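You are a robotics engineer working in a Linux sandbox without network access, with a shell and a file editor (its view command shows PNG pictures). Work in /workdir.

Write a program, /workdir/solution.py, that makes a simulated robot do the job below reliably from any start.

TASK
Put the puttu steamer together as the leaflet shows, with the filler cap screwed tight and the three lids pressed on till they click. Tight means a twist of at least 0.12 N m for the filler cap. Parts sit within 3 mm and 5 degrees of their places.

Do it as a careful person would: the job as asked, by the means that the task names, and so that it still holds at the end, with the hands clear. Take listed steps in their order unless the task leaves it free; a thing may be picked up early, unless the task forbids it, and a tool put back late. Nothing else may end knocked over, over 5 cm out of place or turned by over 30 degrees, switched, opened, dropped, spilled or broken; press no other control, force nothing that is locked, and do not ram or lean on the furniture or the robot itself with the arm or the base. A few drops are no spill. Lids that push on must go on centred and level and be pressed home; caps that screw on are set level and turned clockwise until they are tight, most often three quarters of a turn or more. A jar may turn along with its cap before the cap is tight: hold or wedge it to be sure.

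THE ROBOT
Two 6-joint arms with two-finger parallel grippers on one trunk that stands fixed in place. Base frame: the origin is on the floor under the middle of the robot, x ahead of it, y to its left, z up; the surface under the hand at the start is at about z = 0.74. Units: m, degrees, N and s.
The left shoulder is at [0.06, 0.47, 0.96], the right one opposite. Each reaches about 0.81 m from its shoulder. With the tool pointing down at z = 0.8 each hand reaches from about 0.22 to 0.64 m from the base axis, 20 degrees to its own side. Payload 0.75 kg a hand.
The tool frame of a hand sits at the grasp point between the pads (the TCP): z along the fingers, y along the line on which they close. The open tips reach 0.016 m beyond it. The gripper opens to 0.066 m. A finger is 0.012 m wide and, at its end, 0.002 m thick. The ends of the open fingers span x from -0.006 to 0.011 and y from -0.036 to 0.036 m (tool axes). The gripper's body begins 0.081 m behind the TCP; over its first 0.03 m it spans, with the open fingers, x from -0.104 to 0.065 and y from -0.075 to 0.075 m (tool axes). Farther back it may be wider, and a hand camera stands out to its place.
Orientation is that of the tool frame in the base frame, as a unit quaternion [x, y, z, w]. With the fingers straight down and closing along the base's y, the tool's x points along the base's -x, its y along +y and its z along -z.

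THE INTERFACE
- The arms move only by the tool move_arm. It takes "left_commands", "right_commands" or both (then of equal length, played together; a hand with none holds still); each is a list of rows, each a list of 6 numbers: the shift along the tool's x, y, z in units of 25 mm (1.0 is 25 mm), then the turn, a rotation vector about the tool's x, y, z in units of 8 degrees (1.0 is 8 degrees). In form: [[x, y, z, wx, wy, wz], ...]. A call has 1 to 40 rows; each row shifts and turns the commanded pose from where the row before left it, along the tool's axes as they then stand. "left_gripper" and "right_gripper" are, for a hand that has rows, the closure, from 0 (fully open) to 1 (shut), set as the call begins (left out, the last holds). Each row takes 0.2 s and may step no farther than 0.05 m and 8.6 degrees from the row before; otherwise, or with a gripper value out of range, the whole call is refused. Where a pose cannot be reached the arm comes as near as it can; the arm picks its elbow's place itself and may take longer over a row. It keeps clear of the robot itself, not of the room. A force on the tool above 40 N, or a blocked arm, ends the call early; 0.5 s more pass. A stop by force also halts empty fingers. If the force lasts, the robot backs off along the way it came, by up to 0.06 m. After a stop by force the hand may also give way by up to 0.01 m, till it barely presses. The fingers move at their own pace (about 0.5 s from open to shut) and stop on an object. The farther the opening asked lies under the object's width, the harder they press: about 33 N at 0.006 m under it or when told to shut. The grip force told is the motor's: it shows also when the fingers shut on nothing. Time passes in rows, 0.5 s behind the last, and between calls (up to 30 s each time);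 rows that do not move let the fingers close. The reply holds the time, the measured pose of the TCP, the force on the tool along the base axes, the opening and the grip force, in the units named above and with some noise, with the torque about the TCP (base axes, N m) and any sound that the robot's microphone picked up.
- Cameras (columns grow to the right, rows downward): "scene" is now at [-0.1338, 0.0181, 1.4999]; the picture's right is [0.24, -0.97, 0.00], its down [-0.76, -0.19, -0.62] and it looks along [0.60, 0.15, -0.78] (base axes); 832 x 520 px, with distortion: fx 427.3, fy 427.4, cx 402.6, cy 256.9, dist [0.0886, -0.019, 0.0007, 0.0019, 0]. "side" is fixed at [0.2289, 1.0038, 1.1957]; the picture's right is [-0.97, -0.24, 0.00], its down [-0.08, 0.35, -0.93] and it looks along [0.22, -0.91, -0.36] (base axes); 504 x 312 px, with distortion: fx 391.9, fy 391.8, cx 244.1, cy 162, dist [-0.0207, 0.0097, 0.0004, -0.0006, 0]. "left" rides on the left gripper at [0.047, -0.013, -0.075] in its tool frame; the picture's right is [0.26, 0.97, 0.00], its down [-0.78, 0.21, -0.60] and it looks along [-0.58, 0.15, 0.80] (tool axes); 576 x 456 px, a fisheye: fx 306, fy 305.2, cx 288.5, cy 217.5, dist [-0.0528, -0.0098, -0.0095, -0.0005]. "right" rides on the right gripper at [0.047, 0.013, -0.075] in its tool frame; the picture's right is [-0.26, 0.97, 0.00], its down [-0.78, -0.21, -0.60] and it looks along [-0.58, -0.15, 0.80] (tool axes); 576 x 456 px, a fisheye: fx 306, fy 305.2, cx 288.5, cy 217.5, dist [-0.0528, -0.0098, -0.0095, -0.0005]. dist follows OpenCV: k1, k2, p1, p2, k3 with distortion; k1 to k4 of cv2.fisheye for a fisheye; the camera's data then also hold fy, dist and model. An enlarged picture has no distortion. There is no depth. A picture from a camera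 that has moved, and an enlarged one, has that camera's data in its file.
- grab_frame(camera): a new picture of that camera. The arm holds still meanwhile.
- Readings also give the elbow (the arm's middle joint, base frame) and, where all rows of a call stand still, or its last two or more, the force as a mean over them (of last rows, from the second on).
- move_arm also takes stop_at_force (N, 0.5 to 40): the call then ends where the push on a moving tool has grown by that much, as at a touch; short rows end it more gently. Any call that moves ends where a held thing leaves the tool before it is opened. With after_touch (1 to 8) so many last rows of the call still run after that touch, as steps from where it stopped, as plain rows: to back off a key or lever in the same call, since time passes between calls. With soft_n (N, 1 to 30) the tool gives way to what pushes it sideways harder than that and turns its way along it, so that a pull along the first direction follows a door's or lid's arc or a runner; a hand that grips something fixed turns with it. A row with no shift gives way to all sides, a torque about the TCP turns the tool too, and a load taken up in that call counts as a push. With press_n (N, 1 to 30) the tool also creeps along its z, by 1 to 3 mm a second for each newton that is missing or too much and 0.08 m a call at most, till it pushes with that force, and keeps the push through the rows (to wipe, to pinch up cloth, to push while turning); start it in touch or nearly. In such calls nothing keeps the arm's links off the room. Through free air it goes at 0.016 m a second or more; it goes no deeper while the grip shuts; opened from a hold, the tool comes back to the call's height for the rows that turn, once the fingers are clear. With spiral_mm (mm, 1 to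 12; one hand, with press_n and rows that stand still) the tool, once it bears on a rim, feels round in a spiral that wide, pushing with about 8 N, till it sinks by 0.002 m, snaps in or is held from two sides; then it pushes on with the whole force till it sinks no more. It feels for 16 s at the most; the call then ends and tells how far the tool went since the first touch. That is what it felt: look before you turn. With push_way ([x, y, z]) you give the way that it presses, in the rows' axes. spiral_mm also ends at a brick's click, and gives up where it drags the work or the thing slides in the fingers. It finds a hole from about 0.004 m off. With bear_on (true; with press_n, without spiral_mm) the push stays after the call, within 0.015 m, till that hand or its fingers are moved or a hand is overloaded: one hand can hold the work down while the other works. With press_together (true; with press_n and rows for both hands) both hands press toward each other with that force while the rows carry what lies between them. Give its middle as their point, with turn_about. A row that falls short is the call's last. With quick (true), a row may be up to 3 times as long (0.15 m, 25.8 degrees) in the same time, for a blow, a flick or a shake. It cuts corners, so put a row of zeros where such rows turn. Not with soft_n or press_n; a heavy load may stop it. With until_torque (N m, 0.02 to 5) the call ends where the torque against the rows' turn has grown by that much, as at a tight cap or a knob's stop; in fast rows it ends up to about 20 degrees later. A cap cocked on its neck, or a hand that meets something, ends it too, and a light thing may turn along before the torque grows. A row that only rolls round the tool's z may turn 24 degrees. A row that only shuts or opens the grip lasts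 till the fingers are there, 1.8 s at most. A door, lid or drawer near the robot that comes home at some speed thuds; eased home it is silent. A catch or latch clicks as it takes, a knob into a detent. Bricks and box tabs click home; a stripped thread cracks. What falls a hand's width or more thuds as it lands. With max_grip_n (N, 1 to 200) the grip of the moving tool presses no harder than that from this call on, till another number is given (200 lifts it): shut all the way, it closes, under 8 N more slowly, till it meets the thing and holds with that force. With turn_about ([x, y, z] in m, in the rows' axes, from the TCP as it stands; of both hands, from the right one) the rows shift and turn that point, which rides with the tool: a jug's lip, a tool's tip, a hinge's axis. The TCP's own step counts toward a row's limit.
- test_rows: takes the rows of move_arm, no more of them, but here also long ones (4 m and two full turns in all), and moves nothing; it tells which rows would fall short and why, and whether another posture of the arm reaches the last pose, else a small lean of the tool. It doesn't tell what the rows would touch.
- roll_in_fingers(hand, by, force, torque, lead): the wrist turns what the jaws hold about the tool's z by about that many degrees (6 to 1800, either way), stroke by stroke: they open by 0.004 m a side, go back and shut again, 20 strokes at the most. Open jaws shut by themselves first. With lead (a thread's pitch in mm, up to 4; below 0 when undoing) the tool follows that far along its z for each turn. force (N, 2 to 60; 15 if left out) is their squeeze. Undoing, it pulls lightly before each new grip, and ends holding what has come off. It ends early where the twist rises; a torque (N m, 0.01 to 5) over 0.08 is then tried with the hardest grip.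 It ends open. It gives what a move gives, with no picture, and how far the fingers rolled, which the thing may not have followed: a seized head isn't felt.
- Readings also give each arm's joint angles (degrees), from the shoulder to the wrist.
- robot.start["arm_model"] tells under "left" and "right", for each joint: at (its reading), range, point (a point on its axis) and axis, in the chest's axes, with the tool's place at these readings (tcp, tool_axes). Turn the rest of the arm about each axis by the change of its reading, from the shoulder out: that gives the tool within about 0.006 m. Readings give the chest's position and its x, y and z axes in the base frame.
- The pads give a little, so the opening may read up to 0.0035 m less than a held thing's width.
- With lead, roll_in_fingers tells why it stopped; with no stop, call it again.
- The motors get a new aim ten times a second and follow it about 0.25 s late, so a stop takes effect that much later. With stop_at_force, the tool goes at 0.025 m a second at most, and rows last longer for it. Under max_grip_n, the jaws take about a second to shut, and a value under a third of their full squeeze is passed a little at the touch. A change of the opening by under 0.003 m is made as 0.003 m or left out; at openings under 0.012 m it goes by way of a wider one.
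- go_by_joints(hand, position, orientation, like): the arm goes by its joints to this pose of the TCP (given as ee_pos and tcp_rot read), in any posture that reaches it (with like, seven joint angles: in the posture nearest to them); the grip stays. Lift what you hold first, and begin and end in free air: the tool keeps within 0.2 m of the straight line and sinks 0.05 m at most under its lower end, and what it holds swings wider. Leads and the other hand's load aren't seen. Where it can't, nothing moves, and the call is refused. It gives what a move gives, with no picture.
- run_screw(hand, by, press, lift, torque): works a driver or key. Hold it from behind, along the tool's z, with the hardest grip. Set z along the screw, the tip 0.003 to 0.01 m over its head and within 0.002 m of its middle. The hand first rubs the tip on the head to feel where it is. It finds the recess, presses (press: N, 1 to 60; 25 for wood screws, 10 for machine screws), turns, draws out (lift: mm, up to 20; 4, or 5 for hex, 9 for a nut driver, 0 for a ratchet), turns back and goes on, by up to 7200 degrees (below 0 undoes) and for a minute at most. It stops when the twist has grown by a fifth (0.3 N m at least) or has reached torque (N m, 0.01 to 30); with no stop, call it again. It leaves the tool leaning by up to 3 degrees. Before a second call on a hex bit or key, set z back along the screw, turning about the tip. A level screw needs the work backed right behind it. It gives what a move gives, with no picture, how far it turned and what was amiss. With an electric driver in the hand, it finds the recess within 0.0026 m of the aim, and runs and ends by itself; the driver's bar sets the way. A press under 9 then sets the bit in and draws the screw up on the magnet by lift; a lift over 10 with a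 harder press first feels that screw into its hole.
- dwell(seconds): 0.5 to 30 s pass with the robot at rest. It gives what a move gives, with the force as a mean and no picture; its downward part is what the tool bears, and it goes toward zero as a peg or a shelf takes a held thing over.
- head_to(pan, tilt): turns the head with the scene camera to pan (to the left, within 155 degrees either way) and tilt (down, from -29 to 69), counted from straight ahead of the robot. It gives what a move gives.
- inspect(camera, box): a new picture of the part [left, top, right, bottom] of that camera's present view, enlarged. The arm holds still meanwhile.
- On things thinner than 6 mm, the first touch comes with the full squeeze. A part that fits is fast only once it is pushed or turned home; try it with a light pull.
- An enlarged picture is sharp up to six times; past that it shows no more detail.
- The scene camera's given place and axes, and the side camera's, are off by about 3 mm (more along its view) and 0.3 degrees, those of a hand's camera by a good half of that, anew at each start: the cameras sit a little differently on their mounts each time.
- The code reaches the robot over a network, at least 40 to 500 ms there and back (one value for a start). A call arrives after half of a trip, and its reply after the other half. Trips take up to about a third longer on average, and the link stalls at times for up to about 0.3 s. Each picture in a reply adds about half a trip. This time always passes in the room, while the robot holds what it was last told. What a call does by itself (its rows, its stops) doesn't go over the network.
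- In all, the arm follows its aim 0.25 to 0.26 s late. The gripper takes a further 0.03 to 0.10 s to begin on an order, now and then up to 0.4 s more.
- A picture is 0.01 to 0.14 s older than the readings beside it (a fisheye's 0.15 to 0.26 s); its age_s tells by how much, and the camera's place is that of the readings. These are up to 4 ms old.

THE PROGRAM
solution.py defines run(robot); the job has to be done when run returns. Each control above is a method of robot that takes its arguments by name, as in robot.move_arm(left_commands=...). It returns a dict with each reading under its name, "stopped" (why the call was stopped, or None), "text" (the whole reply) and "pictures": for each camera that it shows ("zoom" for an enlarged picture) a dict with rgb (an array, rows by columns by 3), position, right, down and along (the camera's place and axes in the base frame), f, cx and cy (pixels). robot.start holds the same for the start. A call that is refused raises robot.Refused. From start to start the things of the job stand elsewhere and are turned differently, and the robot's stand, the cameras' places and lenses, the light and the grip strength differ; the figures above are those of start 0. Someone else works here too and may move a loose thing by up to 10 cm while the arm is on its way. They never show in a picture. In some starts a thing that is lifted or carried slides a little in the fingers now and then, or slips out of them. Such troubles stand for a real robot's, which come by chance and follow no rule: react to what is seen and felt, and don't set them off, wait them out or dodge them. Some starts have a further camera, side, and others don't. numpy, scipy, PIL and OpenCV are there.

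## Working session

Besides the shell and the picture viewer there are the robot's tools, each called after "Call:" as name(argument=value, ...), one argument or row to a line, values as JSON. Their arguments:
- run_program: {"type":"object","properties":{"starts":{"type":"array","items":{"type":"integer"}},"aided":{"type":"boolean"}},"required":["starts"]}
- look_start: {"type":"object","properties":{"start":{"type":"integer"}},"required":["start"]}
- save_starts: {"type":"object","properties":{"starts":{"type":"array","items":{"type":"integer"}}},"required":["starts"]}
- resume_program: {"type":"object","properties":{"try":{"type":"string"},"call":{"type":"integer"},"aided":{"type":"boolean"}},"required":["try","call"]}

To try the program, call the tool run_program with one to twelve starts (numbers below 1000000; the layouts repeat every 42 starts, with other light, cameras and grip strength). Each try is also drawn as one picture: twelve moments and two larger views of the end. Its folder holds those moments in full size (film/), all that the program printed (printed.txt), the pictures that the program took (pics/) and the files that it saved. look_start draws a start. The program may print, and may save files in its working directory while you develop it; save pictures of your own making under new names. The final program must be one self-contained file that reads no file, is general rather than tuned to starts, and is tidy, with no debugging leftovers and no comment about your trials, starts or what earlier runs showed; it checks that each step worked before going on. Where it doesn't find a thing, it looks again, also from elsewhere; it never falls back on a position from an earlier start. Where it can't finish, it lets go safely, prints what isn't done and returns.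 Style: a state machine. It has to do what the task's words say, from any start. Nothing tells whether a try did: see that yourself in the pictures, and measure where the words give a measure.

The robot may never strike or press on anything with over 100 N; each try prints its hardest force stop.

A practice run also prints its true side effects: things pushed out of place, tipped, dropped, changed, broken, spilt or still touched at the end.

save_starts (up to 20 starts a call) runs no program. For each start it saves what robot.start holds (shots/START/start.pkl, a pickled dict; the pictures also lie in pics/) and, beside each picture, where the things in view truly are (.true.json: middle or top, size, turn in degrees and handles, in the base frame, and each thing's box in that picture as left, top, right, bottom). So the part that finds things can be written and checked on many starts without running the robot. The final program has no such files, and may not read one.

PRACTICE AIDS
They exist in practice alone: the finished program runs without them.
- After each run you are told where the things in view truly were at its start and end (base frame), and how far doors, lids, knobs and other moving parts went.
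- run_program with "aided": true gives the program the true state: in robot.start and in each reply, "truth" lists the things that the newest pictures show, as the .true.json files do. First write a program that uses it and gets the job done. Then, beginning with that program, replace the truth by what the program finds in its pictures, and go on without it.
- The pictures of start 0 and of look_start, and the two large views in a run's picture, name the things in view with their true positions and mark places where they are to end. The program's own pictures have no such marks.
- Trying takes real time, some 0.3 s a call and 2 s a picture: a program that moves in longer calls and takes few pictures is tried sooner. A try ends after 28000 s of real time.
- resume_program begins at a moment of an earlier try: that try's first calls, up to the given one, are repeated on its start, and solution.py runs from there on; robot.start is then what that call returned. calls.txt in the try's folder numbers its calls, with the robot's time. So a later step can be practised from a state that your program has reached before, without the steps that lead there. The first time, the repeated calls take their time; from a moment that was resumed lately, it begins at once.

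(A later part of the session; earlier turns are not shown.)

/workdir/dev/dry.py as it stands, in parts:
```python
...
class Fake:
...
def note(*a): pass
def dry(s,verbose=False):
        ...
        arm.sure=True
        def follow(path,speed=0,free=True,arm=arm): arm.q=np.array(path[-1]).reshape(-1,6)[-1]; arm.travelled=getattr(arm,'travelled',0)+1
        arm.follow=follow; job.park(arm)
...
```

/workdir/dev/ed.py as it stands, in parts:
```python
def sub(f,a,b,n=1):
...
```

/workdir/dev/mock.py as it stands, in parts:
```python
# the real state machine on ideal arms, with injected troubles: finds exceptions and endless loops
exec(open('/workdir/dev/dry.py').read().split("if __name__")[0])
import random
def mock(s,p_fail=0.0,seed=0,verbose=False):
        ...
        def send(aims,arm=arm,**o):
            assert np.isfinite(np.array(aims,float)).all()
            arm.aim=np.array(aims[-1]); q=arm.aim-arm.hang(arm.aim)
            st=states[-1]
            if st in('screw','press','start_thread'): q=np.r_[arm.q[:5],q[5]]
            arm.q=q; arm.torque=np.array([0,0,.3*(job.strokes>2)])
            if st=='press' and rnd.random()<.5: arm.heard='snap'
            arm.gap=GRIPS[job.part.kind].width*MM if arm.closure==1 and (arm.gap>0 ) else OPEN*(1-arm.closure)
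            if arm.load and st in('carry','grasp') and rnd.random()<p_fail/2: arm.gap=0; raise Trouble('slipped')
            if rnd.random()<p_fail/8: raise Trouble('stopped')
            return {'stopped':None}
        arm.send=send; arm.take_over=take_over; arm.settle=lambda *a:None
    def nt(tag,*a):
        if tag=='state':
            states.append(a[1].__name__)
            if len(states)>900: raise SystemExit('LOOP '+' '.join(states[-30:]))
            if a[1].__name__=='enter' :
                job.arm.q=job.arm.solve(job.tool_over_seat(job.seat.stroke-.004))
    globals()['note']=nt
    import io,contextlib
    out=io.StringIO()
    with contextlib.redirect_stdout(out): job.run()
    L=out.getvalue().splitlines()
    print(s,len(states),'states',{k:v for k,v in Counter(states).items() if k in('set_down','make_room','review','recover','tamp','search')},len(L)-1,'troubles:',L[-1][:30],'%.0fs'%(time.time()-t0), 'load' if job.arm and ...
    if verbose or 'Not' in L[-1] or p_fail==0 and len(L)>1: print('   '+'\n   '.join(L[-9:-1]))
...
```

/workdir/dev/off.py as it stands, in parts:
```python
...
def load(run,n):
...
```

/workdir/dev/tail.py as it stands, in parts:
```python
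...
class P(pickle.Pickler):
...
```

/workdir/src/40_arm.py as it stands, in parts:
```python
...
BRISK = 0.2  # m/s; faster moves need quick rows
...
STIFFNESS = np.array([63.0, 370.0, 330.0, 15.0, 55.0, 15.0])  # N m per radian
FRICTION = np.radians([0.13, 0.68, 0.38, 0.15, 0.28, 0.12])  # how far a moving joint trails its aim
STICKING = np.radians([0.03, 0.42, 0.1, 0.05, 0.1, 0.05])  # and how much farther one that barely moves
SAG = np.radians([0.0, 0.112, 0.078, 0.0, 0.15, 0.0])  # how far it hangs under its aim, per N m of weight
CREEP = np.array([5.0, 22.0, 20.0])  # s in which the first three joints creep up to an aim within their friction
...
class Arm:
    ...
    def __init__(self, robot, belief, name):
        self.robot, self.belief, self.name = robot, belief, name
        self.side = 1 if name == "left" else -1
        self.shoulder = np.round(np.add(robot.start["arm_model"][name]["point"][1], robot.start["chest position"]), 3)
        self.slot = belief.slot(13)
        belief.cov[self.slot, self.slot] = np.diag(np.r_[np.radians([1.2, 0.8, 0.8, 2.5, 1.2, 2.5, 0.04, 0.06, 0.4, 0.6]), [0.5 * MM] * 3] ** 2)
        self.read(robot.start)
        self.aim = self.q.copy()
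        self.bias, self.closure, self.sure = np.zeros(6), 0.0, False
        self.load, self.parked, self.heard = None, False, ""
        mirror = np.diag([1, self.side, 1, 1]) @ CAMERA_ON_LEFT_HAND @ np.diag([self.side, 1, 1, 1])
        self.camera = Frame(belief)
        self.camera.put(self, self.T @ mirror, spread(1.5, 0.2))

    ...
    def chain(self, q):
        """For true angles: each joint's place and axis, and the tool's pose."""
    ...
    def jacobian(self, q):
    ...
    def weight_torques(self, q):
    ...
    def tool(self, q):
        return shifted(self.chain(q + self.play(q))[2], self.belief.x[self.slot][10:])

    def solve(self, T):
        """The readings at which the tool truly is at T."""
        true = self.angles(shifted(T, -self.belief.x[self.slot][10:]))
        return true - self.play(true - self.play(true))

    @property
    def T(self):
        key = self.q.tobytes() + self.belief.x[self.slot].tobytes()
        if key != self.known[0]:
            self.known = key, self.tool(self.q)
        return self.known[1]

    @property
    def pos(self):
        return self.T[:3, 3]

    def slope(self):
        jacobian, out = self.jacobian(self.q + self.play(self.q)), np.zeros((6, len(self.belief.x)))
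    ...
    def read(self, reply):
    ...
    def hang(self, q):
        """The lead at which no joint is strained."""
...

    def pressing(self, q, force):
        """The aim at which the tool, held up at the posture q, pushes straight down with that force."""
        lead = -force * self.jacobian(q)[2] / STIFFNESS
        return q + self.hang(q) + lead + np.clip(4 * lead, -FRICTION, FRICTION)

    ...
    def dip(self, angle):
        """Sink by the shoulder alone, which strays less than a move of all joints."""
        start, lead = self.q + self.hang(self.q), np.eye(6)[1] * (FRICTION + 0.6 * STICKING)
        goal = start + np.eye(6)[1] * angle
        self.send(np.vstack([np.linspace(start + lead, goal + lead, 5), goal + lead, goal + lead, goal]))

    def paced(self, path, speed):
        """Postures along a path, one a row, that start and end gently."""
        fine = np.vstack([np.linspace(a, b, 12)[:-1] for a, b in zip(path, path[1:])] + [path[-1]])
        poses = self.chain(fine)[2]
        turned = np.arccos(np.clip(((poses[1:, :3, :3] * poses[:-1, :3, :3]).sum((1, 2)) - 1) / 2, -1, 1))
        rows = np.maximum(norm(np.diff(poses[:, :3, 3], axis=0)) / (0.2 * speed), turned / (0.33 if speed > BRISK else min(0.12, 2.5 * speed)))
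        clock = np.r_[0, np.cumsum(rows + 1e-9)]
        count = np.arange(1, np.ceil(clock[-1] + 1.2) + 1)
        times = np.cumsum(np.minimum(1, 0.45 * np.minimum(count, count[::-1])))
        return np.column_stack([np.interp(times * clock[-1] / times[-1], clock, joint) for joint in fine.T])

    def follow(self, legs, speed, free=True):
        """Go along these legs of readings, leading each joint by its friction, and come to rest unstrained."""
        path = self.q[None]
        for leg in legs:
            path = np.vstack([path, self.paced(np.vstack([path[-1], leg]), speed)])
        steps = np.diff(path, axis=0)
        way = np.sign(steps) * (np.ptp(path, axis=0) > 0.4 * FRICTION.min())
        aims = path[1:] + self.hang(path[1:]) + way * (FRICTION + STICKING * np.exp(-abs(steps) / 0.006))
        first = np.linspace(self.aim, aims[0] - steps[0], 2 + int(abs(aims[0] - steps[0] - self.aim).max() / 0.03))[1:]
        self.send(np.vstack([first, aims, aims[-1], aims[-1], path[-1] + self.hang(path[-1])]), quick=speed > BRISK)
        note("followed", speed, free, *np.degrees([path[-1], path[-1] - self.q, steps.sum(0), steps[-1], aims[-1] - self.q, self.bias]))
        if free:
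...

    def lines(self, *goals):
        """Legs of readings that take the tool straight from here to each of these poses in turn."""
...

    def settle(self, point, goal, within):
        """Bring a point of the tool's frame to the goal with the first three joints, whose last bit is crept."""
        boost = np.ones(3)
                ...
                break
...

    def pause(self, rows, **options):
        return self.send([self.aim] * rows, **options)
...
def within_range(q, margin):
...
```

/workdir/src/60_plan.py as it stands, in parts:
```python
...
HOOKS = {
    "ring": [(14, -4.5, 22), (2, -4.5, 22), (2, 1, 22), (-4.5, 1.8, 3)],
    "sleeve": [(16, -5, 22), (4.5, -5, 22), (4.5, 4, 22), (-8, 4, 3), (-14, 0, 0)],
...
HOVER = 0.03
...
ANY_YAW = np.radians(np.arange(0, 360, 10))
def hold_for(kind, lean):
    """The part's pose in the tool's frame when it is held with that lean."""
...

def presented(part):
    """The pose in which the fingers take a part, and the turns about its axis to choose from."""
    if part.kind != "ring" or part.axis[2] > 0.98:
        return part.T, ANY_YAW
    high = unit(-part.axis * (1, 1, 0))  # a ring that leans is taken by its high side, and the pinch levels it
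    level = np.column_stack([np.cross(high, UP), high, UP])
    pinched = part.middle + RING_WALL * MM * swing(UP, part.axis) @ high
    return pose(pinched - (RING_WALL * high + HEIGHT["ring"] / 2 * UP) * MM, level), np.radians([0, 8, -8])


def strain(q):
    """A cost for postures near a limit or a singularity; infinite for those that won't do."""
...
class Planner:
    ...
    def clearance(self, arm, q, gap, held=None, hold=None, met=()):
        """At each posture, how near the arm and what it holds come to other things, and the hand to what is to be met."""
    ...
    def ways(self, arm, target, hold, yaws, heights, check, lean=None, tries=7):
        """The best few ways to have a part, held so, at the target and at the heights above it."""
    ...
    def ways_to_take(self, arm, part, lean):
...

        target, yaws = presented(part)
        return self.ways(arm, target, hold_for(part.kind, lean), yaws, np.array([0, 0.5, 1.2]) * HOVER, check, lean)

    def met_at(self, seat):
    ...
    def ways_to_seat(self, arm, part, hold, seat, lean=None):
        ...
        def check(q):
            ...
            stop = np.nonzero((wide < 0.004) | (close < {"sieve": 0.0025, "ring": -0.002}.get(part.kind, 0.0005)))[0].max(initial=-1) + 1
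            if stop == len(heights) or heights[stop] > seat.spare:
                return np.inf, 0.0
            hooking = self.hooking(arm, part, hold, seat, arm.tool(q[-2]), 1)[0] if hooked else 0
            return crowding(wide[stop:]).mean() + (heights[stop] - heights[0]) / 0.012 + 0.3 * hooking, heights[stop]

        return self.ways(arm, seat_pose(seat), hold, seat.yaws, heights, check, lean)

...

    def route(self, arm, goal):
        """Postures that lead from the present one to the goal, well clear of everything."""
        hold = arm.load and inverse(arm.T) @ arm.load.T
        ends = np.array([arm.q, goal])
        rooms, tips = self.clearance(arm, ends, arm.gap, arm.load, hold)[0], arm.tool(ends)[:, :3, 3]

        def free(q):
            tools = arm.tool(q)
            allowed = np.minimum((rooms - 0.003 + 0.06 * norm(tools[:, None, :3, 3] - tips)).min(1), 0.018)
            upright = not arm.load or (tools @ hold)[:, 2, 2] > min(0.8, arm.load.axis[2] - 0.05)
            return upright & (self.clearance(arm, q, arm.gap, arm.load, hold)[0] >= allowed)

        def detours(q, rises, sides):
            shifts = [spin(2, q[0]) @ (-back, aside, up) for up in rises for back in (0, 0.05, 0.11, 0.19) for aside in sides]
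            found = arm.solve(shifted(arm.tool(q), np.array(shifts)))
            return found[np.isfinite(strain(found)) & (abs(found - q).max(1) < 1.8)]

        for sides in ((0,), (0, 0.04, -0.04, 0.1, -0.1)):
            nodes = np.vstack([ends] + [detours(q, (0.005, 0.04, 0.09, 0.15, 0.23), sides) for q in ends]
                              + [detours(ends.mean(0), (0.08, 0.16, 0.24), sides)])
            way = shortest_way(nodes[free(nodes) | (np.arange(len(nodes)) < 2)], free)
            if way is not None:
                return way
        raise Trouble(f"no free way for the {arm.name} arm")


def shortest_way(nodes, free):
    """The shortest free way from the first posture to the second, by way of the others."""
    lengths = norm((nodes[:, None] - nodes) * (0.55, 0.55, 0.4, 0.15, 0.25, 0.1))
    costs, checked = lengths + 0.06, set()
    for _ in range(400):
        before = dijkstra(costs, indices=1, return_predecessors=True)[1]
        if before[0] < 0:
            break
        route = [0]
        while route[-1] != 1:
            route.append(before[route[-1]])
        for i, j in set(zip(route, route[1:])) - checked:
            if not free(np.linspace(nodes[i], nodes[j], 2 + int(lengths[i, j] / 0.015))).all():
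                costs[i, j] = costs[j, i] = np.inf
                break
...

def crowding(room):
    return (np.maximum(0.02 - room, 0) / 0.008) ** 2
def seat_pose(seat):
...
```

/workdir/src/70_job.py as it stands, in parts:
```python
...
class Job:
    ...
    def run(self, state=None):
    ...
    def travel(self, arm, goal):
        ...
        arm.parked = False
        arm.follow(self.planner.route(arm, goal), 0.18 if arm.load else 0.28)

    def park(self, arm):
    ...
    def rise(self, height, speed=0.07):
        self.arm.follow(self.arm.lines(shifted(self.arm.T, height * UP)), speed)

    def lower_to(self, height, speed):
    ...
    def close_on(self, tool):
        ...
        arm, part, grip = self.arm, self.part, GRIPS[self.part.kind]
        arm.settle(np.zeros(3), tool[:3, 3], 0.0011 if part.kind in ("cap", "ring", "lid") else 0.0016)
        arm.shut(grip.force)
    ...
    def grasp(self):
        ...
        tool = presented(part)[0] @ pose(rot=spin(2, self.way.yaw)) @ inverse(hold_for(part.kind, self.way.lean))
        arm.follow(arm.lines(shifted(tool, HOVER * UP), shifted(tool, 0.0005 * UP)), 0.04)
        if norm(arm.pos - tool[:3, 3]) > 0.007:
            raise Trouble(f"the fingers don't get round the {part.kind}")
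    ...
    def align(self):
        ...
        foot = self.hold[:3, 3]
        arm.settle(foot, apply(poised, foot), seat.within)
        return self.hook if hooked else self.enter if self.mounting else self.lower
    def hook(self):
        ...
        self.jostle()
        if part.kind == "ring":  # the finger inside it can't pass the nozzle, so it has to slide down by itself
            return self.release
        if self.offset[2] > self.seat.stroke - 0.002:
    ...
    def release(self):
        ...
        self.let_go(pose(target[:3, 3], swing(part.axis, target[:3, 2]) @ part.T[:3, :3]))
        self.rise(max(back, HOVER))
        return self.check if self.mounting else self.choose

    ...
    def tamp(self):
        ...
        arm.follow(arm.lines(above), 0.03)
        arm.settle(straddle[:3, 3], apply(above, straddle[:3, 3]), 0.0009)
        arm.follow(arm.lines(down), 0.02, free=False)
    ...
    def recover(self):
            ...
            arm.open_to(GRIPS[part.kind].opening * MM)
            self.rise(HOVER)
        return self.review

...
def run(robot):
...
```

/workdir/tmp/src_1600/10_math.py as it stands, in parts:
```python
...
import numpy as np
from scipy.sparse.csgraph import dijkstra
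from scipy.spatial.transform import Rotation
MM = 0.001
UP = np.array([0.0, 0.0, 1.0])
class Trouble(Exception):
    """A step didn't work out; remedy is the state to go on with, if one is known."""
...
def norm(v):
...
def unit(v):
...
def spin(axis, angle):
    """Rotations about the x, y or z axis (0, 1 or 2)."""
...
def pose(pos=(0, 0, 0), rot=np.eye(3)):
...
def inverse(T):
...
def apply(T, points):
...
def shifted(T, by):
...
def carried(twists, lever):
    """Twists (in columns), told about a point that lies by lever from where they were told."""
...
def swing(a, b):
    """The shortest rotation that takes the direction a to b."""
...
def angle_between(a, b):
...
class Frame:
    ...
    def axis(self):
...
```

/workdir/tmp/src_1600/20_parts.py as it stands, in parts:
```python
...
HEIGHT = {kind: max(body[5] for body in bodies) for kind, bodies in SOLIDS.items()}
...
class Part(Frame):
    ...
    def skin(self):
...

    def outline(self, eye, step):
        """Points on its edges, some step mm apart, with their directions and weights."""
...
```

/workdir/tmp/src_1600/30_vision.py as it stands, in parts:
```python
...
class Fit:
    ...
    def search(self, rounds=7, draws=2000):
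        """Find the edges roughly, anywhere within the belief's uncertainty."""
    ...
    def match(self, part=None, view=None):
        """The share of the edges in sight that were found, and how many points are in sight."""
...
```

```bash
cd /workdir && cat > dev/rings.py <<'E'
exec(open('/workdir/dev/off.py').read())
import re
def rings(run):
    L=open(glob.glob(f'/workdir/runs/{run}*/log.txt')[0]).read().splitlines()
    rel=None
    for l in L:
        m=re.match(r"\s*(\d+)\s+[\d.]+ state (\w+) \[\('ring'",l)
        if m and m[2]=='release': rel=int(m[1])
        if rel and ('CHECK ring' in l or 'not seen in its' in l):
            n=int(l.split()[0]); a=load(run,rel); b=load(run,n); arm=a.arm; seat=seat_pose(a.seat)
            near=unit(arm.T[:3,1]*(1,1,0)); side=np.cross(UP,near); ring=[p for p in b.scene.parts+b.scene.missing if p.slot==a.part.slot][0]
            high=unit(-ring.axis*(1,1,0)); tip=apply(arm.T,(2*MM,-arm.gap/2-MM,16*MM))-seat[:3,3]
            foot=a.part.pos-seat[:3,3]; hold=a.hold
            print(run[-2:],n,'tilt %4.1f'%angle_between(ring.axis,UP),'high dir %4.0f'%np.degrees(np.arctan2(high@side,high@near)),
              'foot near/side/z %5.1f %5.1f %5.1f'%(foot@near/MM,foot@side/MM,foot[2]/MM-20.4),'tilt near/side %4.1f %4.1f'%(-np.degrees(a.part.axis@near),np.degrees(a.part.axis@side)),
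              'tip r %4.1f z %4.1f'%(tip@near/MM,tip[2]/MM-20.4),'floor %4.1f'%(apply(inverse(hold),(2*MM,0,16*MM))[2]/MM),'F',arm.force)
            rel=None
if __name__=='__main__':
    for r in sys.argv[1:]: rings(r)
E
python3 dev/rings.py 024_start43 024_start44 024_start47 023 021 2>&1 | tail -30; ls runs/024_start47/ov | grep "0169\|0152" | tr '\n' ' '; python3 dev/mont.py tmp/m.png 3 0.6 runs/024_start47/ov/0169_0a.jpg runs/024_start47/ov/0169_1a.jpg runs/024_start47/ov/0160_0a.jpg runs/024_start43/ov/0177_0a.jpg runs/024_start43/ov/0177_1a.jpg runs/024_start43/ov/0209_1a.jpg
```

```text
43 144 tilt  0.6 high dir -126 foot near/side/z   1.4   0.7  -3.2 tilt near/side  3.1  0.3 tip r 22.4 z -0.5 floor  1.5 F [ 6.2 -4.1  1.5]
43 160 tilt  0.6 high dir  176 foot near/side/z   0.9  -0.0  -2.3 tilt near/side  2.7 -0.2 tip r 22.0 z  0.5 floor  1.8 F [-0.4 -0.2  0.5]
43 177 tilt 25.7 high dir  -14 foot near/side/z   1.4  -0.7  -5.5 tilt near/side  2.9 -0.0 tip r 22.6 z -2.3 floor  2.2 F [ 2.4 -0.8 -1.5]
43 209 tilt 18.5 high dir  -88 foot near/side/z   1.7   0.5  -4.7 tilt near/side  2.9 -0.2 tip r 21.6 z  2.9 floor  6.7 F [-1.6  1.5 -1.3]
44 129 tilt  0.6 high dir  -94 foot near/side/z   1.0   0.8  -2.8 tilt near/side  3.1 -0.0 tip r 22.0 z  2.4 floor  4.0 F [ 4.9 -1.9  0.8]
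44 146 tilt  0.4 high dir -141 foot near/side/z   1.3  -0.8  -2.6 tilt near/side  2.8  0.0 tip r 22.2 z  1.3 floor  2.9 F [ 0.2 -1.  -0.4]
44 164 tilt  0.1 high dir  -60 foot near/side/z   0.3   0.7  -5.6 tilt near/side  3.0 -0.2 tip r 21.4 z -1.1 floor  3.4 F [ 1.6 -1.2 -0.7]
47 132 tilt  0.9 high dir  -67 foot near/side/z   1.0   1.0  -4.5 tilt near/side  3.1  0.1 tip r 22.0 z  0.2 floor  3.5 F [ 7.8 -6.7  6.8]
47 152 tilt 20.8 high dir -164 foot near/side/z   2.0   0.2   0.6 tilt near/side  3.0  0.2 tip r 23.1 z  4.3 floor  2.6 F [-9.2  7.2 -1.6]
47 169 tilt 22.2 high dir  -20 foot near/side/z   1.3   0.2  -6.0 tilt near/side  3.3  0.0 tip r 22.1 z -0.2 floor  4.6 F [ 5.1 -5.9 -0.3]
47 195 tilt 23.2 high dir    1 foot near/side/z   1.3  -0.0  -3.4 tilt near/side  3.3 -0.2 tip r 22.4 z -0.2 floor  2.2 F [-0.4  0.3 -1. ]
47 212 tilt  0.6 high dir  -59 foot near/side/z   1.5  -0.1  -5.9 tilt near/side  3.3  0.0 tip r 21.9 z  0.6 floor  5.0 F [ 2.4 -2.  -0.4]
47 231 tilt  0.6 high dir -149 foot near/side/z   1.0  -0.3  -4.2 tilt near/side  2.6 -0.0 tip r 22.1 z -0.6 floor  2.7 F [ 2.1 -0.9 -0.8]
23 128 tilt  0.8 high dir -101 foot near/side/z   0.8  -0.1  -3.1 tilt near/side  2.9  0.1 tip r 21.7 z  0.3 floor  2.3 F [-2.7  2.3 -1.5]
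23 145 tilt  0.4 high dir  153 foot near/side/z   0.5  -0.4  -2.2 tilt near/side  2.9  0.0 tip r 21.5 z  1.5 floor  2.7 F [-3.5  3.6 -0.5]
23 161 tilt  0.2 high dir  -52 foot near/side/z   0.7  -0.4  -4.1 tilt near/side  2.8  0.2 tip r 21.7 z -0.1 floor  3.0 F [ 2.6 -2.6 -0.3]
21 129 tilt  0.6 high dir -109 foot near/side/z   0.8  -0.1  -2.4 tilt near/side  0.0 -0.2 tip r 21.7 z  0.1 floor  2.5 F [-9.9  8.7 -2.2]
21 147 tilt  2.9 high dir    1 foot near/side/z   2.1  -1.0  -2.7 tilt near/side  0.3  0.3 tip r 23.0 z -1.1 floor  1.5 F [ 5.3 -5.4  6.3]
21 164 tilt  0.4 high dir -102 foot near/side/z  -0.6  -0.3  -1.0 tilt near/side -0.3  0.6 tip r 20.5 z  0.9 floor  2.0 F [-0.5  1.4  6. ]
0152_0a.jpg 0152_1a.jpg 0169_0a.jpg 0169_0b.jpg 0169_0d.jpg 0169_1a.jpg 0169_1b.jpg 0169_1d.jpg 
```

View /workdir/tmp/m.png

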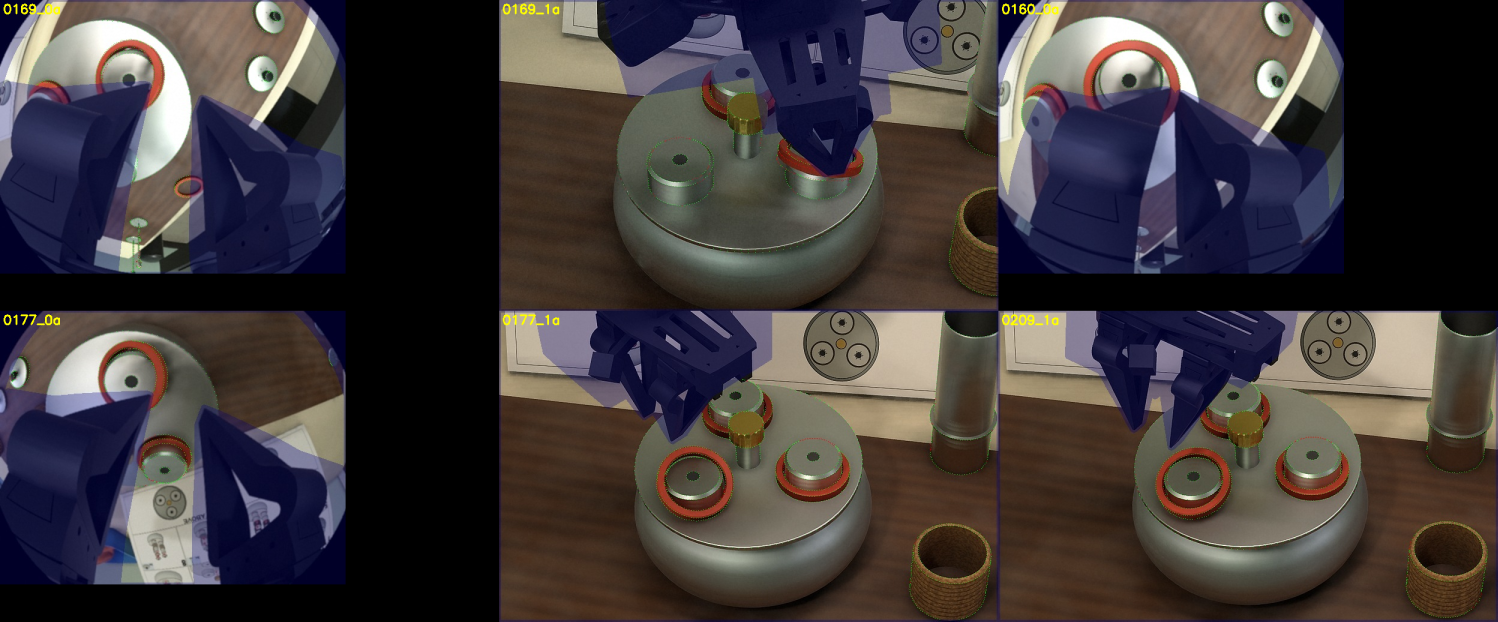

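```bash
cd /workdir && cat > dev/fric.py <<'E'
exec(open('/workdir/dev/off.py').read())
import re
arm=load('024_start44',179).scene.left
def data(runs):
    R=[]
    for k,run in enumerate(runs):
        st=''
        for l in open(glob.glob(f'/workdir/runs/{run}*/log.txt')[0]):
            m=re.search(r"state (\w+) \[(.*)\] (\w+)",l)
            if m: st=m[1]
            if ' followed ' in l:
                v=[np.array(x.split(),float) for x in re.findall(r"\[([^\]]*)\]",l)]
                w=l.split(); R.append(dict(run=k,n=int(w[0]),st=st,speed=float(w[3]),free=w[4]=='True',goal=v[0],err=v[1],travel=v[2],last=v[3],lead=v[4],bias=v[5]))
    for r in R:
        r['tq']=arm.weight_torques(np.radians(r['goal'])); r['sag']=-np.degrees(SAG*r['tq'])
    return R
if __name__=='__main__':
    R=data(sys.argv[1:])
    S=160; im=np.full((2*420,3*500,3),255,np.uint8)
    col={'hook':(0,0,255),'grasp':(0,150,0),'align':(255,0,0),'release':(200,0,200),'lower':(0,160,255)}
    for c,j in enumerate((1,2,4)):
        for row in (0,1):
            ox,oy=c*500+250,row*420+210
            cv2.line(im,(ox-240,oy),(ox+240,oy),(200,200,200)); cv2.line(im,(ox,oy-200),(ox,oy+200),(200,200,200))
            for y in (-1,1): cv2.line(im,(ox-240,oy+y*110),(ox+240,oy+y*110),(230,230,230))
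            for x in (-10,-3,-1,-.3,.3,1,3,10): X=int(ox+45*np.arcsinh(x/.3)); cv2.putText(im,str(x),(X-8,oy+200),0,.35,(0,0,0))
            cv2.putText(im,f"joint {j} "+('lead-sag','err')[row]+' vs travel',(ox-240,oy-190),0,.5,(0,0,0))
            for r in R:
                y=(r['lead'][j]-r['sag'][j]) if row==0 else r['err'][j]
                cv2.circle(im,(int(ox+45*np.clip(np.arcsinh(r['travel'][j]/.3),-5.3,5.3)),int(oy-110*y)),2,col.get(r['st'],(90,90,90)),-1)
    cv2.imwrite('/workdir/tmp/m.png',im); print(len(R))
E
python3 dev/fric.py 024_start43 024_start44 024_start47 023
```

```text
455
```

View /workdir/tmp/m.png

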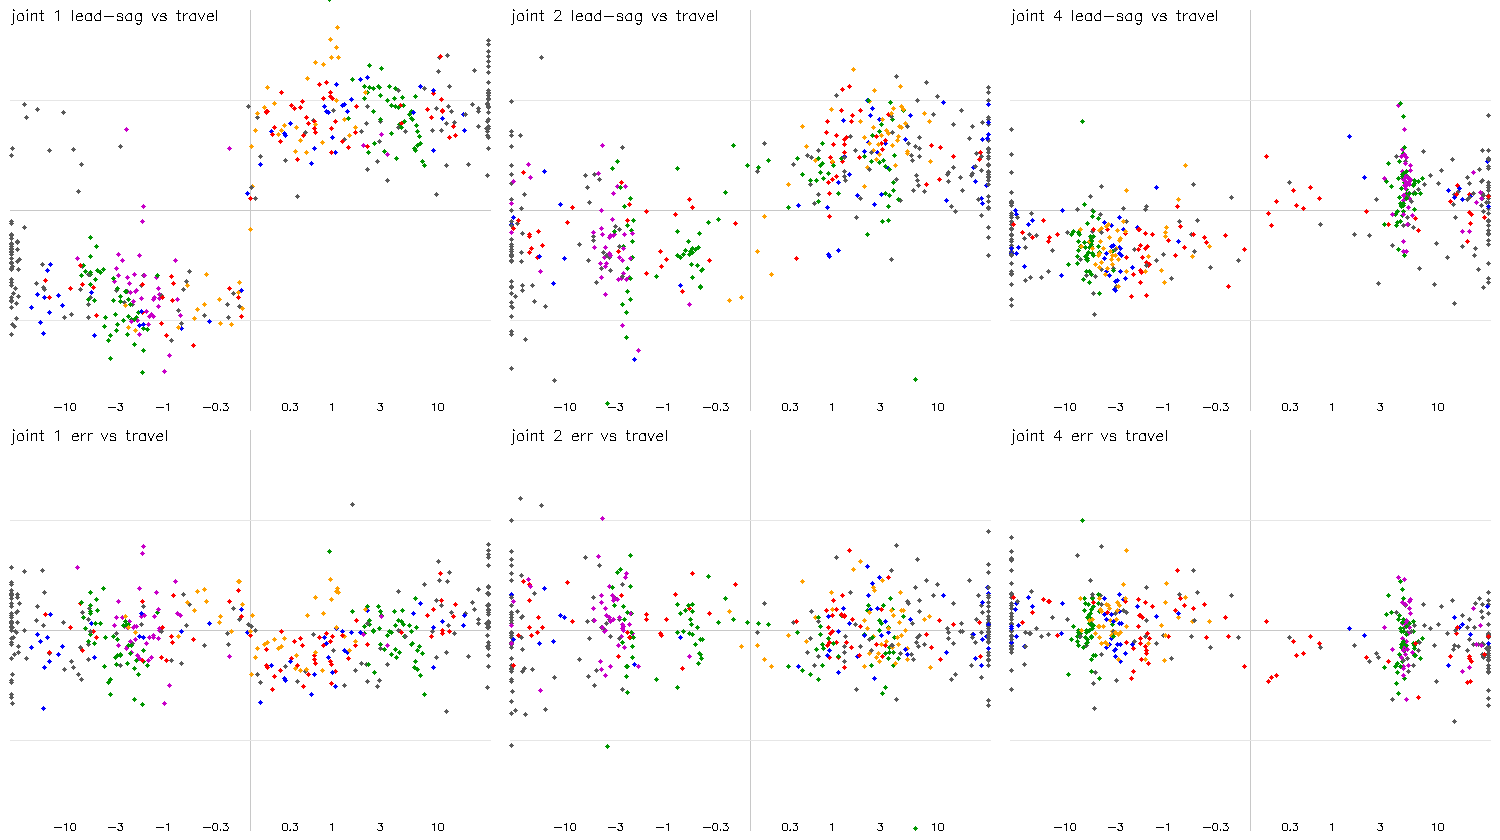

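```bash
cd /workdir && cat > tmp/t.py <<'E'
exec(open('/workdir/dev/fric.py').read().split("if __name__")[0])
R=data(['024_start43','024_start44','024_start47','023'])
R=[r for r in R if r['goal'][0]<10 and r['st']!='lower' and r['st']!='draw_near' and abs(r['goal'][0]+24.9)>.6]
for j in range(6):
    Q=[r for r in R if abs(r['last'][j])>.015 and np.sign(r['last'][j])==np.sign(r['travel'][j]) and abs(r['travel'][j])>.15]
    y=np.array([r['lead'][j] for r in Q]); d=np.array([np.sign(r['last'][j]) for r in Q]); tq=np.array([r['tq'][j] for r in Q]); last=np.array([abs(r['last'][j]) for r in Q])
    run=np.array([r['run'] for r in Q]); q=np.array([r['goal'][j]-r['err'][j] for r in Q]); fast=np.array([r['speed']>.1 for r in Q])
    def fit(cols,names):
        X=np.column_stack(cols); w=np.ones(len(y))
        for _ in range(5):
            c=np.linalg.lstsq(X*w[:,None],y*w,rcond=None)[0]; e=y-X@c; w=1/np.sqrt(1+(e/.4)**2)
        print('  j',j,len(y),'sd %.3f slow %.3f'%(1.48*np.median(abs(e)),1.48*np.median(abs(e[~fast]))),dict(zip(names,c.round(3).tolist()))); return e
    fit([1+0*y,tq,d],['c','tq','d'])
    e=fit([1+0*y,tq,d,d*abs(tq),d*np.exp(-last/.34)],['c','tq','d','d|tq|','stick'])
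    e=fit([run==k for k in range(4)]+[tq,d,d*abs(tq),d*np.exp(-last/.34)],['c0','c1','c2','c3','tq','d','d|tq|','stick'])
    e=np.clip(e,-.6,.6)
    print('     lag1 corr %.2f lag2 %.2f  signed lag1 %.2f'%(np.corrcoef(e[1:],e[:-1])[0,1],np.corrcoef(e[2:],e[:-2])[0,1],np.corrcoef((e*d)[1:],(e*d)[:-1])[0,1]),end=' ')
    for name,ee in (('e',e),('e*d',e*d)):
        f=np.linspace(.01,3,6000); P=sum(abs(np.exp(2j*np.pi*np.outer(f,q[run==k]))@ee[run==k])**2/(ee[run==k]**2).sum() for k in range(4))
        print(name,'peak period %.2f deg power %.1f'%(1/f[P.argmax()],P.max()),end='; ')
    print()
E
python3 tmp/t.py
```

```text
  j 0 138 sd 0.116 slow 0.106 {'c': -0.008, 'tq': 0.0, 'd': 0.141}
  j 0 138 sd 0.109 slow 0.101 {'c': -0.01, 'tq': 0.0, 'd': 0.087, 'd|tq|': 0.0, 'stick': 0.123}
  j 0 138 sd 0.101 slow 0.087 {'c0': 0.064, 'c1': 0.016, 'c2': -0.03, 'c3': -0.053, 'tq': -0.0, 'd': 0.088, 'd|tq|': 0.0, 'stick': 0.109}
     lag1 corr 0.16 lag2 -0.10  signed lag1 0.06 e peak period 0.38 deg power 11.3; e*d peak period 1.93 deg power 12.1; 
  j 1 275 sd 0.229 slow 0.235 {'c': 0.073, 'tq': -0.118, 'd': 0.833}
  j 1 275 sd 0.200 slow 0.205 {'c': -0.016, 'tq': -0.112, 'd': 0.171, 'd|tq|': 0.066, 'stick': -0.106}
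  j 1 275 sd 0.171 slow 0.173 {'c0': 0.031, 'c1': 0.047, 'c2': -0.109, 'c3': -0.127, 'tq': -0.108, 'd': 0.183, 'd|tq|': 0.065, 'stick': -0.091}
     lag1 corr 0.17 lag2 0.12  signed lag1 0.13 e peak period 0.60 deg power 11.0; e*d peak period 3.18 deg power 12.7; 
  j 2 288 sd 0.253 slow 0.250 {'c': -0.359, 'tq': 0.009, 'd': 0.392}
  j 2 288 sd 0.263 slow 0.247 {'c': -0.376, 'tq': 0.012, 'd': 0.446, 'd|tq|': -0.008, 'stick': -0.034}
  j 2 288 sd 0.256 slow 0.246 {'c0': -0.391, 'c1': -0.452, 'c2': -0.184, 'c3': -0.134, 'tq': -0.01, 'd': 0.417, 'd|tq|': -0.007, 'stick': -0.004}
     lag1 corr 0.18 lag2 0.18  signed lag1 -0.02 e peak period 0.51 deg power 12.1; e*d peak period 0.59 deg power 13.2; 
  j 3 190 sd 0.130 slow 0.129 {'c': 0.016, 'tq': -0.778, 'd': 0.153}
  j 3 190 sd 0.134 slow 0.134 {'c': 0.016, 'tq': -0.768, 'd': 0.163, 'd|tq|': 0.011, 'stick': -0.021}
  j 3 190 sd 0.127 slow 0.121 {'c0': -0.056, 'c1': -0.012, 'c2': 0.064, 'c3': 0.005, 'tq': -0.82, 'd': 0.141, 'd|tq|': 0.083, 'stick': -0.008}
     lag1 corr 0.03 lag2 -0.10  signed lag1 0.11 e peak period 21.11 deg power 15.7; e*d peak period 0.35 deg power 10.1; 
  j 4 283 sd 0.195 slow 0.191 {'c': -0.057, 'tq': -0.427, 'd': 0.23}
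  j 4 283 sd 0.209 slow 0.198 {'c': -0.052, 'tq': -0.445, 'd': 0.205, 'd|tq|': 0.064, 'stick': 0.077}
  j 4 283 sd 0.188 slow 0.177 {'c0': 0.003, 'c1': -0.01, 'c2': -0.136, 'c3': -0.079, 'tq': -0.386, 'd': 0.207, 'd|tq|': 0.073, 'stick': 0.056}
     lag1 corr 0.11 lag2 0.03  signed lag1 0.02 e peak period 0.51 deg power 11.6; e*d peak period 1.33 deg power 12.6; 
  j 5 224 sd 0.231 slow 0.258 {'c': -0.1, 'tq': 0.0, 'd': 0.136}
  j 5 224 sd 0.229 slow 0.246 {'c': -0.099, 'tq': 0.0, 'd': 0.151, 'd|tq|': 0.0, 'stick': -0.041}
  j 5 224 sd 0.196 slow 0.205 {'c0': 0.033, 'c1': -0.062, 'c2': -0.084, 'c3': -0.201, 'tq': -0.0, 'd': 0.155, 'd|tq|': 0.0, 'stick': -0.056}
     lag1 corr 0.11 lag2 0.03  signed lag1 -0.06 e peak period 2.11 deg power 14.8; e*d peak period 3.56 deg power 15.4; 
```

```bash
cd /workdir
cat > tmp/e.py <<'E'
exec(open('/workdir/dev/ed.py').read())
s=open('/workdir/src/40_arm.py').read()
a=s.index('FRICTION = np.radians'); b=s.index('CREEP = ')
s=s[:a]+'''FRICTION = np.radians([0.14, 0.68, 0.38, 0.15, 0.24, 0.14])  # how far a moving joint trails its aim
LOADED = np.radians([0.0, 0.066, 0.0, 0.0, 0.0, 0.0])  # and how much farther per N m of weight beyond 8
SAG = np.radians([0.0, 0.112, 0.02, 0.78, 0.42, 0.0])  # how far it hangs under its aim, per N m of weight
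DROOP = np.radians([0.0, 0.0, 0.22, 0.0, 0.05, 0.0])  # and with no weight
'''+s[b:]
s=s.replace('self.bias, self.closure, self.sure = np.zeros(6), 0.0, False','self.bias, self.closure, self.sure = -DROOP, 0.0, False')
s=s.replace('''    def pressing(self, q, force):''','''    def friction(self, q):
        return FRICTION + LOADED * (abs(self.weight_torques(q)) - 8)

    def pressing(self, q, force):''')
s=s.replace('np.eye(6)[1] * (FRICTION + 0.6 * STICKING)','np.eye(6)[1] * self.friction(self.q)')
s=s.replace('way * (FRICTION + STICKING * np.exp(-abs(steps) / 0.006))','way * self.friction(path[1:])')
a=s.index('    def paced(self'); b=s.index('        clock = np.r_[0')
s=s[:a]+'''    def paced(self, path, speed, room):
        """Postures along a path, one a row, that start and end gently and are slow where there is little room."""
        fine = np.vstack([np.linspace(a, b, 12 + int(abs(b - a).max() / 0.02))[:-1] for a, b in zip(path, path[1:])] + [path[-1]])
        poses = self.chain(fine)[2]
        turned = np.arccos(np.clip(((poses[1:, :3, :3] * poses[:-1, :3, :3]).sum((1, 2)) - 1) / 2, -1, 1))
        rows = np.maximum(norm(np.diff(poses[:, :3, 3], axis=0)) / (0.2 * speed), turned / (0.33 if speed > BRISK else min(0.12, 2.5 * speed)))
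        if room:
            rows /= np.clip(minimum_filter1d(room(fine[1:]), 7) / 0.03, 0.45, 1) ** 2
'''+s[b:]
s=s.replace('def follow(self, legs, speed, free=True):','def follow(self, legs, speed, free=True, room=None):').replace('self.paced(np.vstack([path[-1], leg]), speed)]','self.paced(np.vstack([path[-1], leg]), speed, room)]')
a=s.index('    def settle(self'); b=s.index('    def pause(self')
s=s[:a]+'''    def settle(self, point, goal, across, along, creep=False):
        """Bring a point of the tool's frame that near to the goal, across and in height. The last bit is crept, or all of it."""
        boost, friction = np.ones(3), self.friction(self.q)[:3]
        for _ in range(4 if creep else 8):
            now, before = apply(self.T, point), self.q[:3]
            miss = goal - now
            if norm(miss / (across, across, along)) < 1:
                break
            step = np.linalg.solve(carried(self.jacobian(self.q), now - self.pos)[:3, :3], miss)
            jump = (abs(step) > 0.5 * FRICTION[:3]) & (not creep)
            lead = np.where(jump, step + np.sign(step) * friction * boost, 0.85 * np.clip(step * CREEP / 2, -friction, friction))
            rest = self.q + self.hang(self.q)
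            self.send([rest + np.pad(lead, (0, 3))] * (4 if jump.any() else 11) + [rest + np.pad(step * (not creep), (0, 3))])
            note("settle", miss / MM, np.degrees(step), np.degrees(lead), np.degrees(self.q[:3] - before))
            boost = np.where(jump & ((self.q[:3] - before) / step < 0.4), boost + 0.25, 1)

'''+s[b:]
open('/workdir/src/40_arm.py','w').write(s)
sub('10','from scipy.sparse','from scipy.ndimage import minimum_filter1d\nfrom scipy.sparse')
# planner
s=open('/workdir/src/60_plan.py').read()
a=s.index('    def route(self'); b=s.index('def crowding(room):')
s=s[:a]+'''    def route(self, arm, goal):
        """Postures that lead from the present one to the goal, well clear of everything, and the room at any posture."""
        hold = arm.load and inverse(arm.T) @ arm.load.T

        def room(q):
            return self.clearance(arm, q, arm.gap, arm.load, hold)[0]

        ends = np.array([arm.q, goal])
        rooms, tips = room(ends), arm.tool(ends)[:, :3, 3]

        def toll(q):
            tools, left = arm.tool(q), room(q)
            allowed = np.minimum((rooms - 0.002 + 0.06 * norm(tools[:, None, :3, 3] - tips)).min(1), 0.018)
            upright = not arm.load or (tools @ hold)[:, 2, 2] > min(0.8, arm.load.axis[2] - 0.15)
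            return np.where(upright & (left >= allowed), 1 + crowding(left - 0.01), np.inf)

        def detours(q, rises, sides):
            shifts = [spin(2, q[0]) @ (-back, aside, up) for up in rises for back in (0, 0.05, 0.11, 0.19) for aside in sides]
            found = arm.solve(shifted(arm.tool(q), np.array(shifts)))
            return found[np.isfinite(strain(found)) & (abs(found - q).max(1) < 1.8)]

        for sides in ((0,), (0, 0.04, -0.04, 0.1, -0.1)):
            nodes = np.vstack([ends] + [detours(q, (0.005, 0.025, 0.05, 0.09, 0.15, 0.23), sides) for q in ends]
                              + [detours(ends.mean(0), (0.08, 0.16, 0.24), sides)])
            way = cheapest_way(nodes[np.isfinite(toll(nodes)) | (np.arange(len(nodes)) < 2)], toll)
            if way is not None:
                return way, room
        raise Trouble(f"no free way for the {arm.name} arm")


def cheapest_way(nodes, toll):
    """The cheapest way from the first posture to the second by way of the others; toll is a length's cost at a posture."""
    lengths = norm((nodes[:, None] - nodes) * (0.55, 0.55, 0.4, 0.15, 0.25, 0.1)) + 1e-6
    extra = 0.01 * (np.minimum(toll(nodes), 10) - 1)
    costs, checked = 1.1 * lengths + 0.06 + extra + extra[:, None], set()
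    for _ in range(600):
        before = dijkstra(costs, indices=1, return_predecessors=True)[1]
        if before[0] < 0:
            break
        route = [0]
        while route[-1] != 1:
            route.append(before[route[-1]])
        unchecked = set(zip(route, route[1:])) - checked
        if not unchecked:
            return nodes[route[1:]]
        for i, j in unchecked:
            shares = (1 - np.cos(np.linspace(0, np.pi, 5 + int(lengths[i, j] / 0.012)))) / 2
            tolls = toll(nodes[i] + shares[:, None] * (nodes[j] - nodes[i]))
            costs[i, j] = costs[j, i] = 0.06 + lengths[i, j] * np.diff(shares) @ (tolls[1:] + tolls[:-1]) / 2
            checked |= {(i, j), (j, i)}
    return None


def hover(tool, top):
    """How far a tool has to rise from its grip for the fingertips to be well above that height."""
    return max(1.2 * HOVER, top + 0.04 - tool[2, 3])


'''+s[b:]
s=s.replace('''        target, yaws = presented(part)
        return self.ways(arm, target, hold_for(part.kind, lean), yaws, np.array([0, 0.5, 1.2]) * HOVER, check, lean)
''','''        (target, yaws), hold = presented(part), hold_for(part.kind, lean)
        return self.ways(arm, target, hold, yaws, np.array([0, 0.3, 0.6, 1]) * hover(target @ inverse(hold), part.top), check, lean)
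''')
s=s.replace('''            if stop == len(heights) or heights[stop] > seat.spare:
                return np.inf, 0.0
''','''            if stop == len(heights) or heights[stop] > seat.spare:
                return np.inf, 0.0
            tool = arm.tool(q[0])
            if not within_range(arm.solve(shifted(tool, UP * hover(tool, apply(tool @ hold, UP * HEIGHT[part.kind] * MM)[2]))), 3):
                return np.inf, 0.0
''')
a=s.index('def presented(part):'); b=s.index('def strain(q):')
s=s[:a]+'''def presented(part):
    """The pose in which the fingers take a part, and the turns about its axis to choose from."""
    if part.kind != "ring" or part.axis[2] > 0.98:
        return part.T, ANY_YAW
    high = unit(-part.axis * (1, 1, 0))  # a ring that leans is taken by its high side
    level = np.column_stack([np.cross(high, UP), high, UP])
    return pose(part.pos, swing(UP, part.axis) @ level), np.radians([0, 10, -10, 20, -20, 35, -35])


'''+s[b:]
s=s.replace('"ring": [(14, -4.5, 22), (2, -4.5, 22), (2, 1, 22), (-4.5, 1.8, 3)]','"ring": [(14, -4.5, 22), (3, -4.5, 22), (2, 0.5, 22), (-3.4, 1.0, 4)]')
open('/workdir/src/60_plan.py','w').write(s)
sub('20','''    def outline(self''','''    @property
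    def top(self):
        return self.skin[:, 2].max()

    def outline(self''')
sub('70','''        arm.follow(self.planner.route(arm, goal), 0.18 if arm.load else 0.28)
''','''        way, room = self.planner.route(arm, goal)
        arm.follow(way, 0.18 if arm.load else 0.28, room=room)
''')
sub('70','''        self.arm.follow(self.arm.lines(shifted(self.arm.T, height * UP)), speed)
''','''        """Go straight up, or back along the fingers where the arm is too short for that."""
        arm = self.arm
        goals = shifted(arm.T, np.array([height * UP, 0.6 * height * (UP - arm.T[:3, 2]), -height * arm.T[:3, 2]]))
        arm.follow(arm.lines(goals[within_range(arm.solve(goals), 1).argmax()]), speed)
''')
sub('70','''0.0011 if part.kind in ("cap", "ring", "lid") else 0.0016)''','''*{"ring": (0.0013, 0.0016), "cap": (0.0011, 0.003), "lid": (0.0012, 0.003)}.get(part.kind, (0.0016, 0.005)))''')
sub('70','''        arm.settle(foot, apply(poised, foot), seat.within)''','''        arm.settle(foot, apply(poised, foot), seat.within, 3.3 * seat.within)''')
sub('70','''apply(above, straddle[:3, 3]), 0.0009)''','''apply(above, straddle[:3, 3]), 0.0009, 0.003)''')
sub('70','''        arm.follow(arm.lines(shifted(tool, HOVER * UP), shifted(tool, 0.0005 * UP)), 0.04)
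''','''        arm.follow(arm.lines(shifted(tool, (hover(tool, part.top) - 0.012) * UP), shifted(tool, 0.0005 * UP)), 0.045)
''')
sub('70','''        self.rise(max(back, HOVER))
        return self.check if''','''        self.rise(max(back, hover(self.arm.T, part.top)))
        return self.check if''')
sub('70','''            self.rise(HOVER)
        return self.review''','''            self.rise(0.055)
        return self.review''')
sub('70','''        if part.kind == "ring":  # the finger inside it can't pass the nozzle, so it has to slide down by itself
''','''        if part.kind == "ring":  # the finger inside it can't pass the nozzle, so it has to hang free and then slide down by itself
            free = apply(seat_pose(self.seat), (self.seat.stroke - 0.003) * UP) + 0.0003 * arm.T[:3, 1]
            arm.settle(self.hold[:3, 3], free, 0.0008, 0.0015, creep=True)
''')
s=open('/workdir/dev/dry.py').read().replace('def follow(path,speed=0,free=True,arm=arm)','def follow(path,speed=0,free=True,room=None,arm=arm)'); open('/workdir/dev/dry.py','w').write(s)
s=open('/workdir/dev/mock.py').read().replace('arm.settle=lambda *a:None','arm.settle=lambda *a,**k:None').replace("            arm.aim=np.array(aims[-1]);","            job.rows=getattr(job,'rows',0)+len(aims)+2.5\n            arm.aim=np.array(aims[-1]);").replace("'%.0fs'%(time.time()-t0),","'cpu %.0fs sim %.0fs'%(time.time()-t0,job.rows*.2),"); open('/workdir/dev/mock.py','w').write(s)
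E
python3 tmp/e.py; grep -n STICKING src/*.py; (timeout 280 python3 dev/mock.py 0 1 2 5 34 & timeout 280 python3 dev/mock.py 0 33 39 14 13; wait) 2>&1 | tail -40
```

```text
1 186 states {} 0 troubles: The steamer is put together. cpu 45s sim 698s 
33 209 states {} 0 troubles: The steamer is put together. cpu 68s sim 836s 
2 179 states {} 0 troubles: The steamer is put together. cpu 38s sim 672s 
39 201 states {} 0 troubles: The steamer is put together. cpu 48s sim 759s 
5 208 states {} 0 troubles: The steamer is put together. cpu 58s sim 813s 
14 186 states {} 0 troubles: The steamer is put together. cpu 54s sim 696s 
34 186 states {} 0 troubles: The steamer is put together. cpu 46s sim 707s 
13 186 states {} 0 troubles: The steamer is put together. cpu 34s sim 691s 
```

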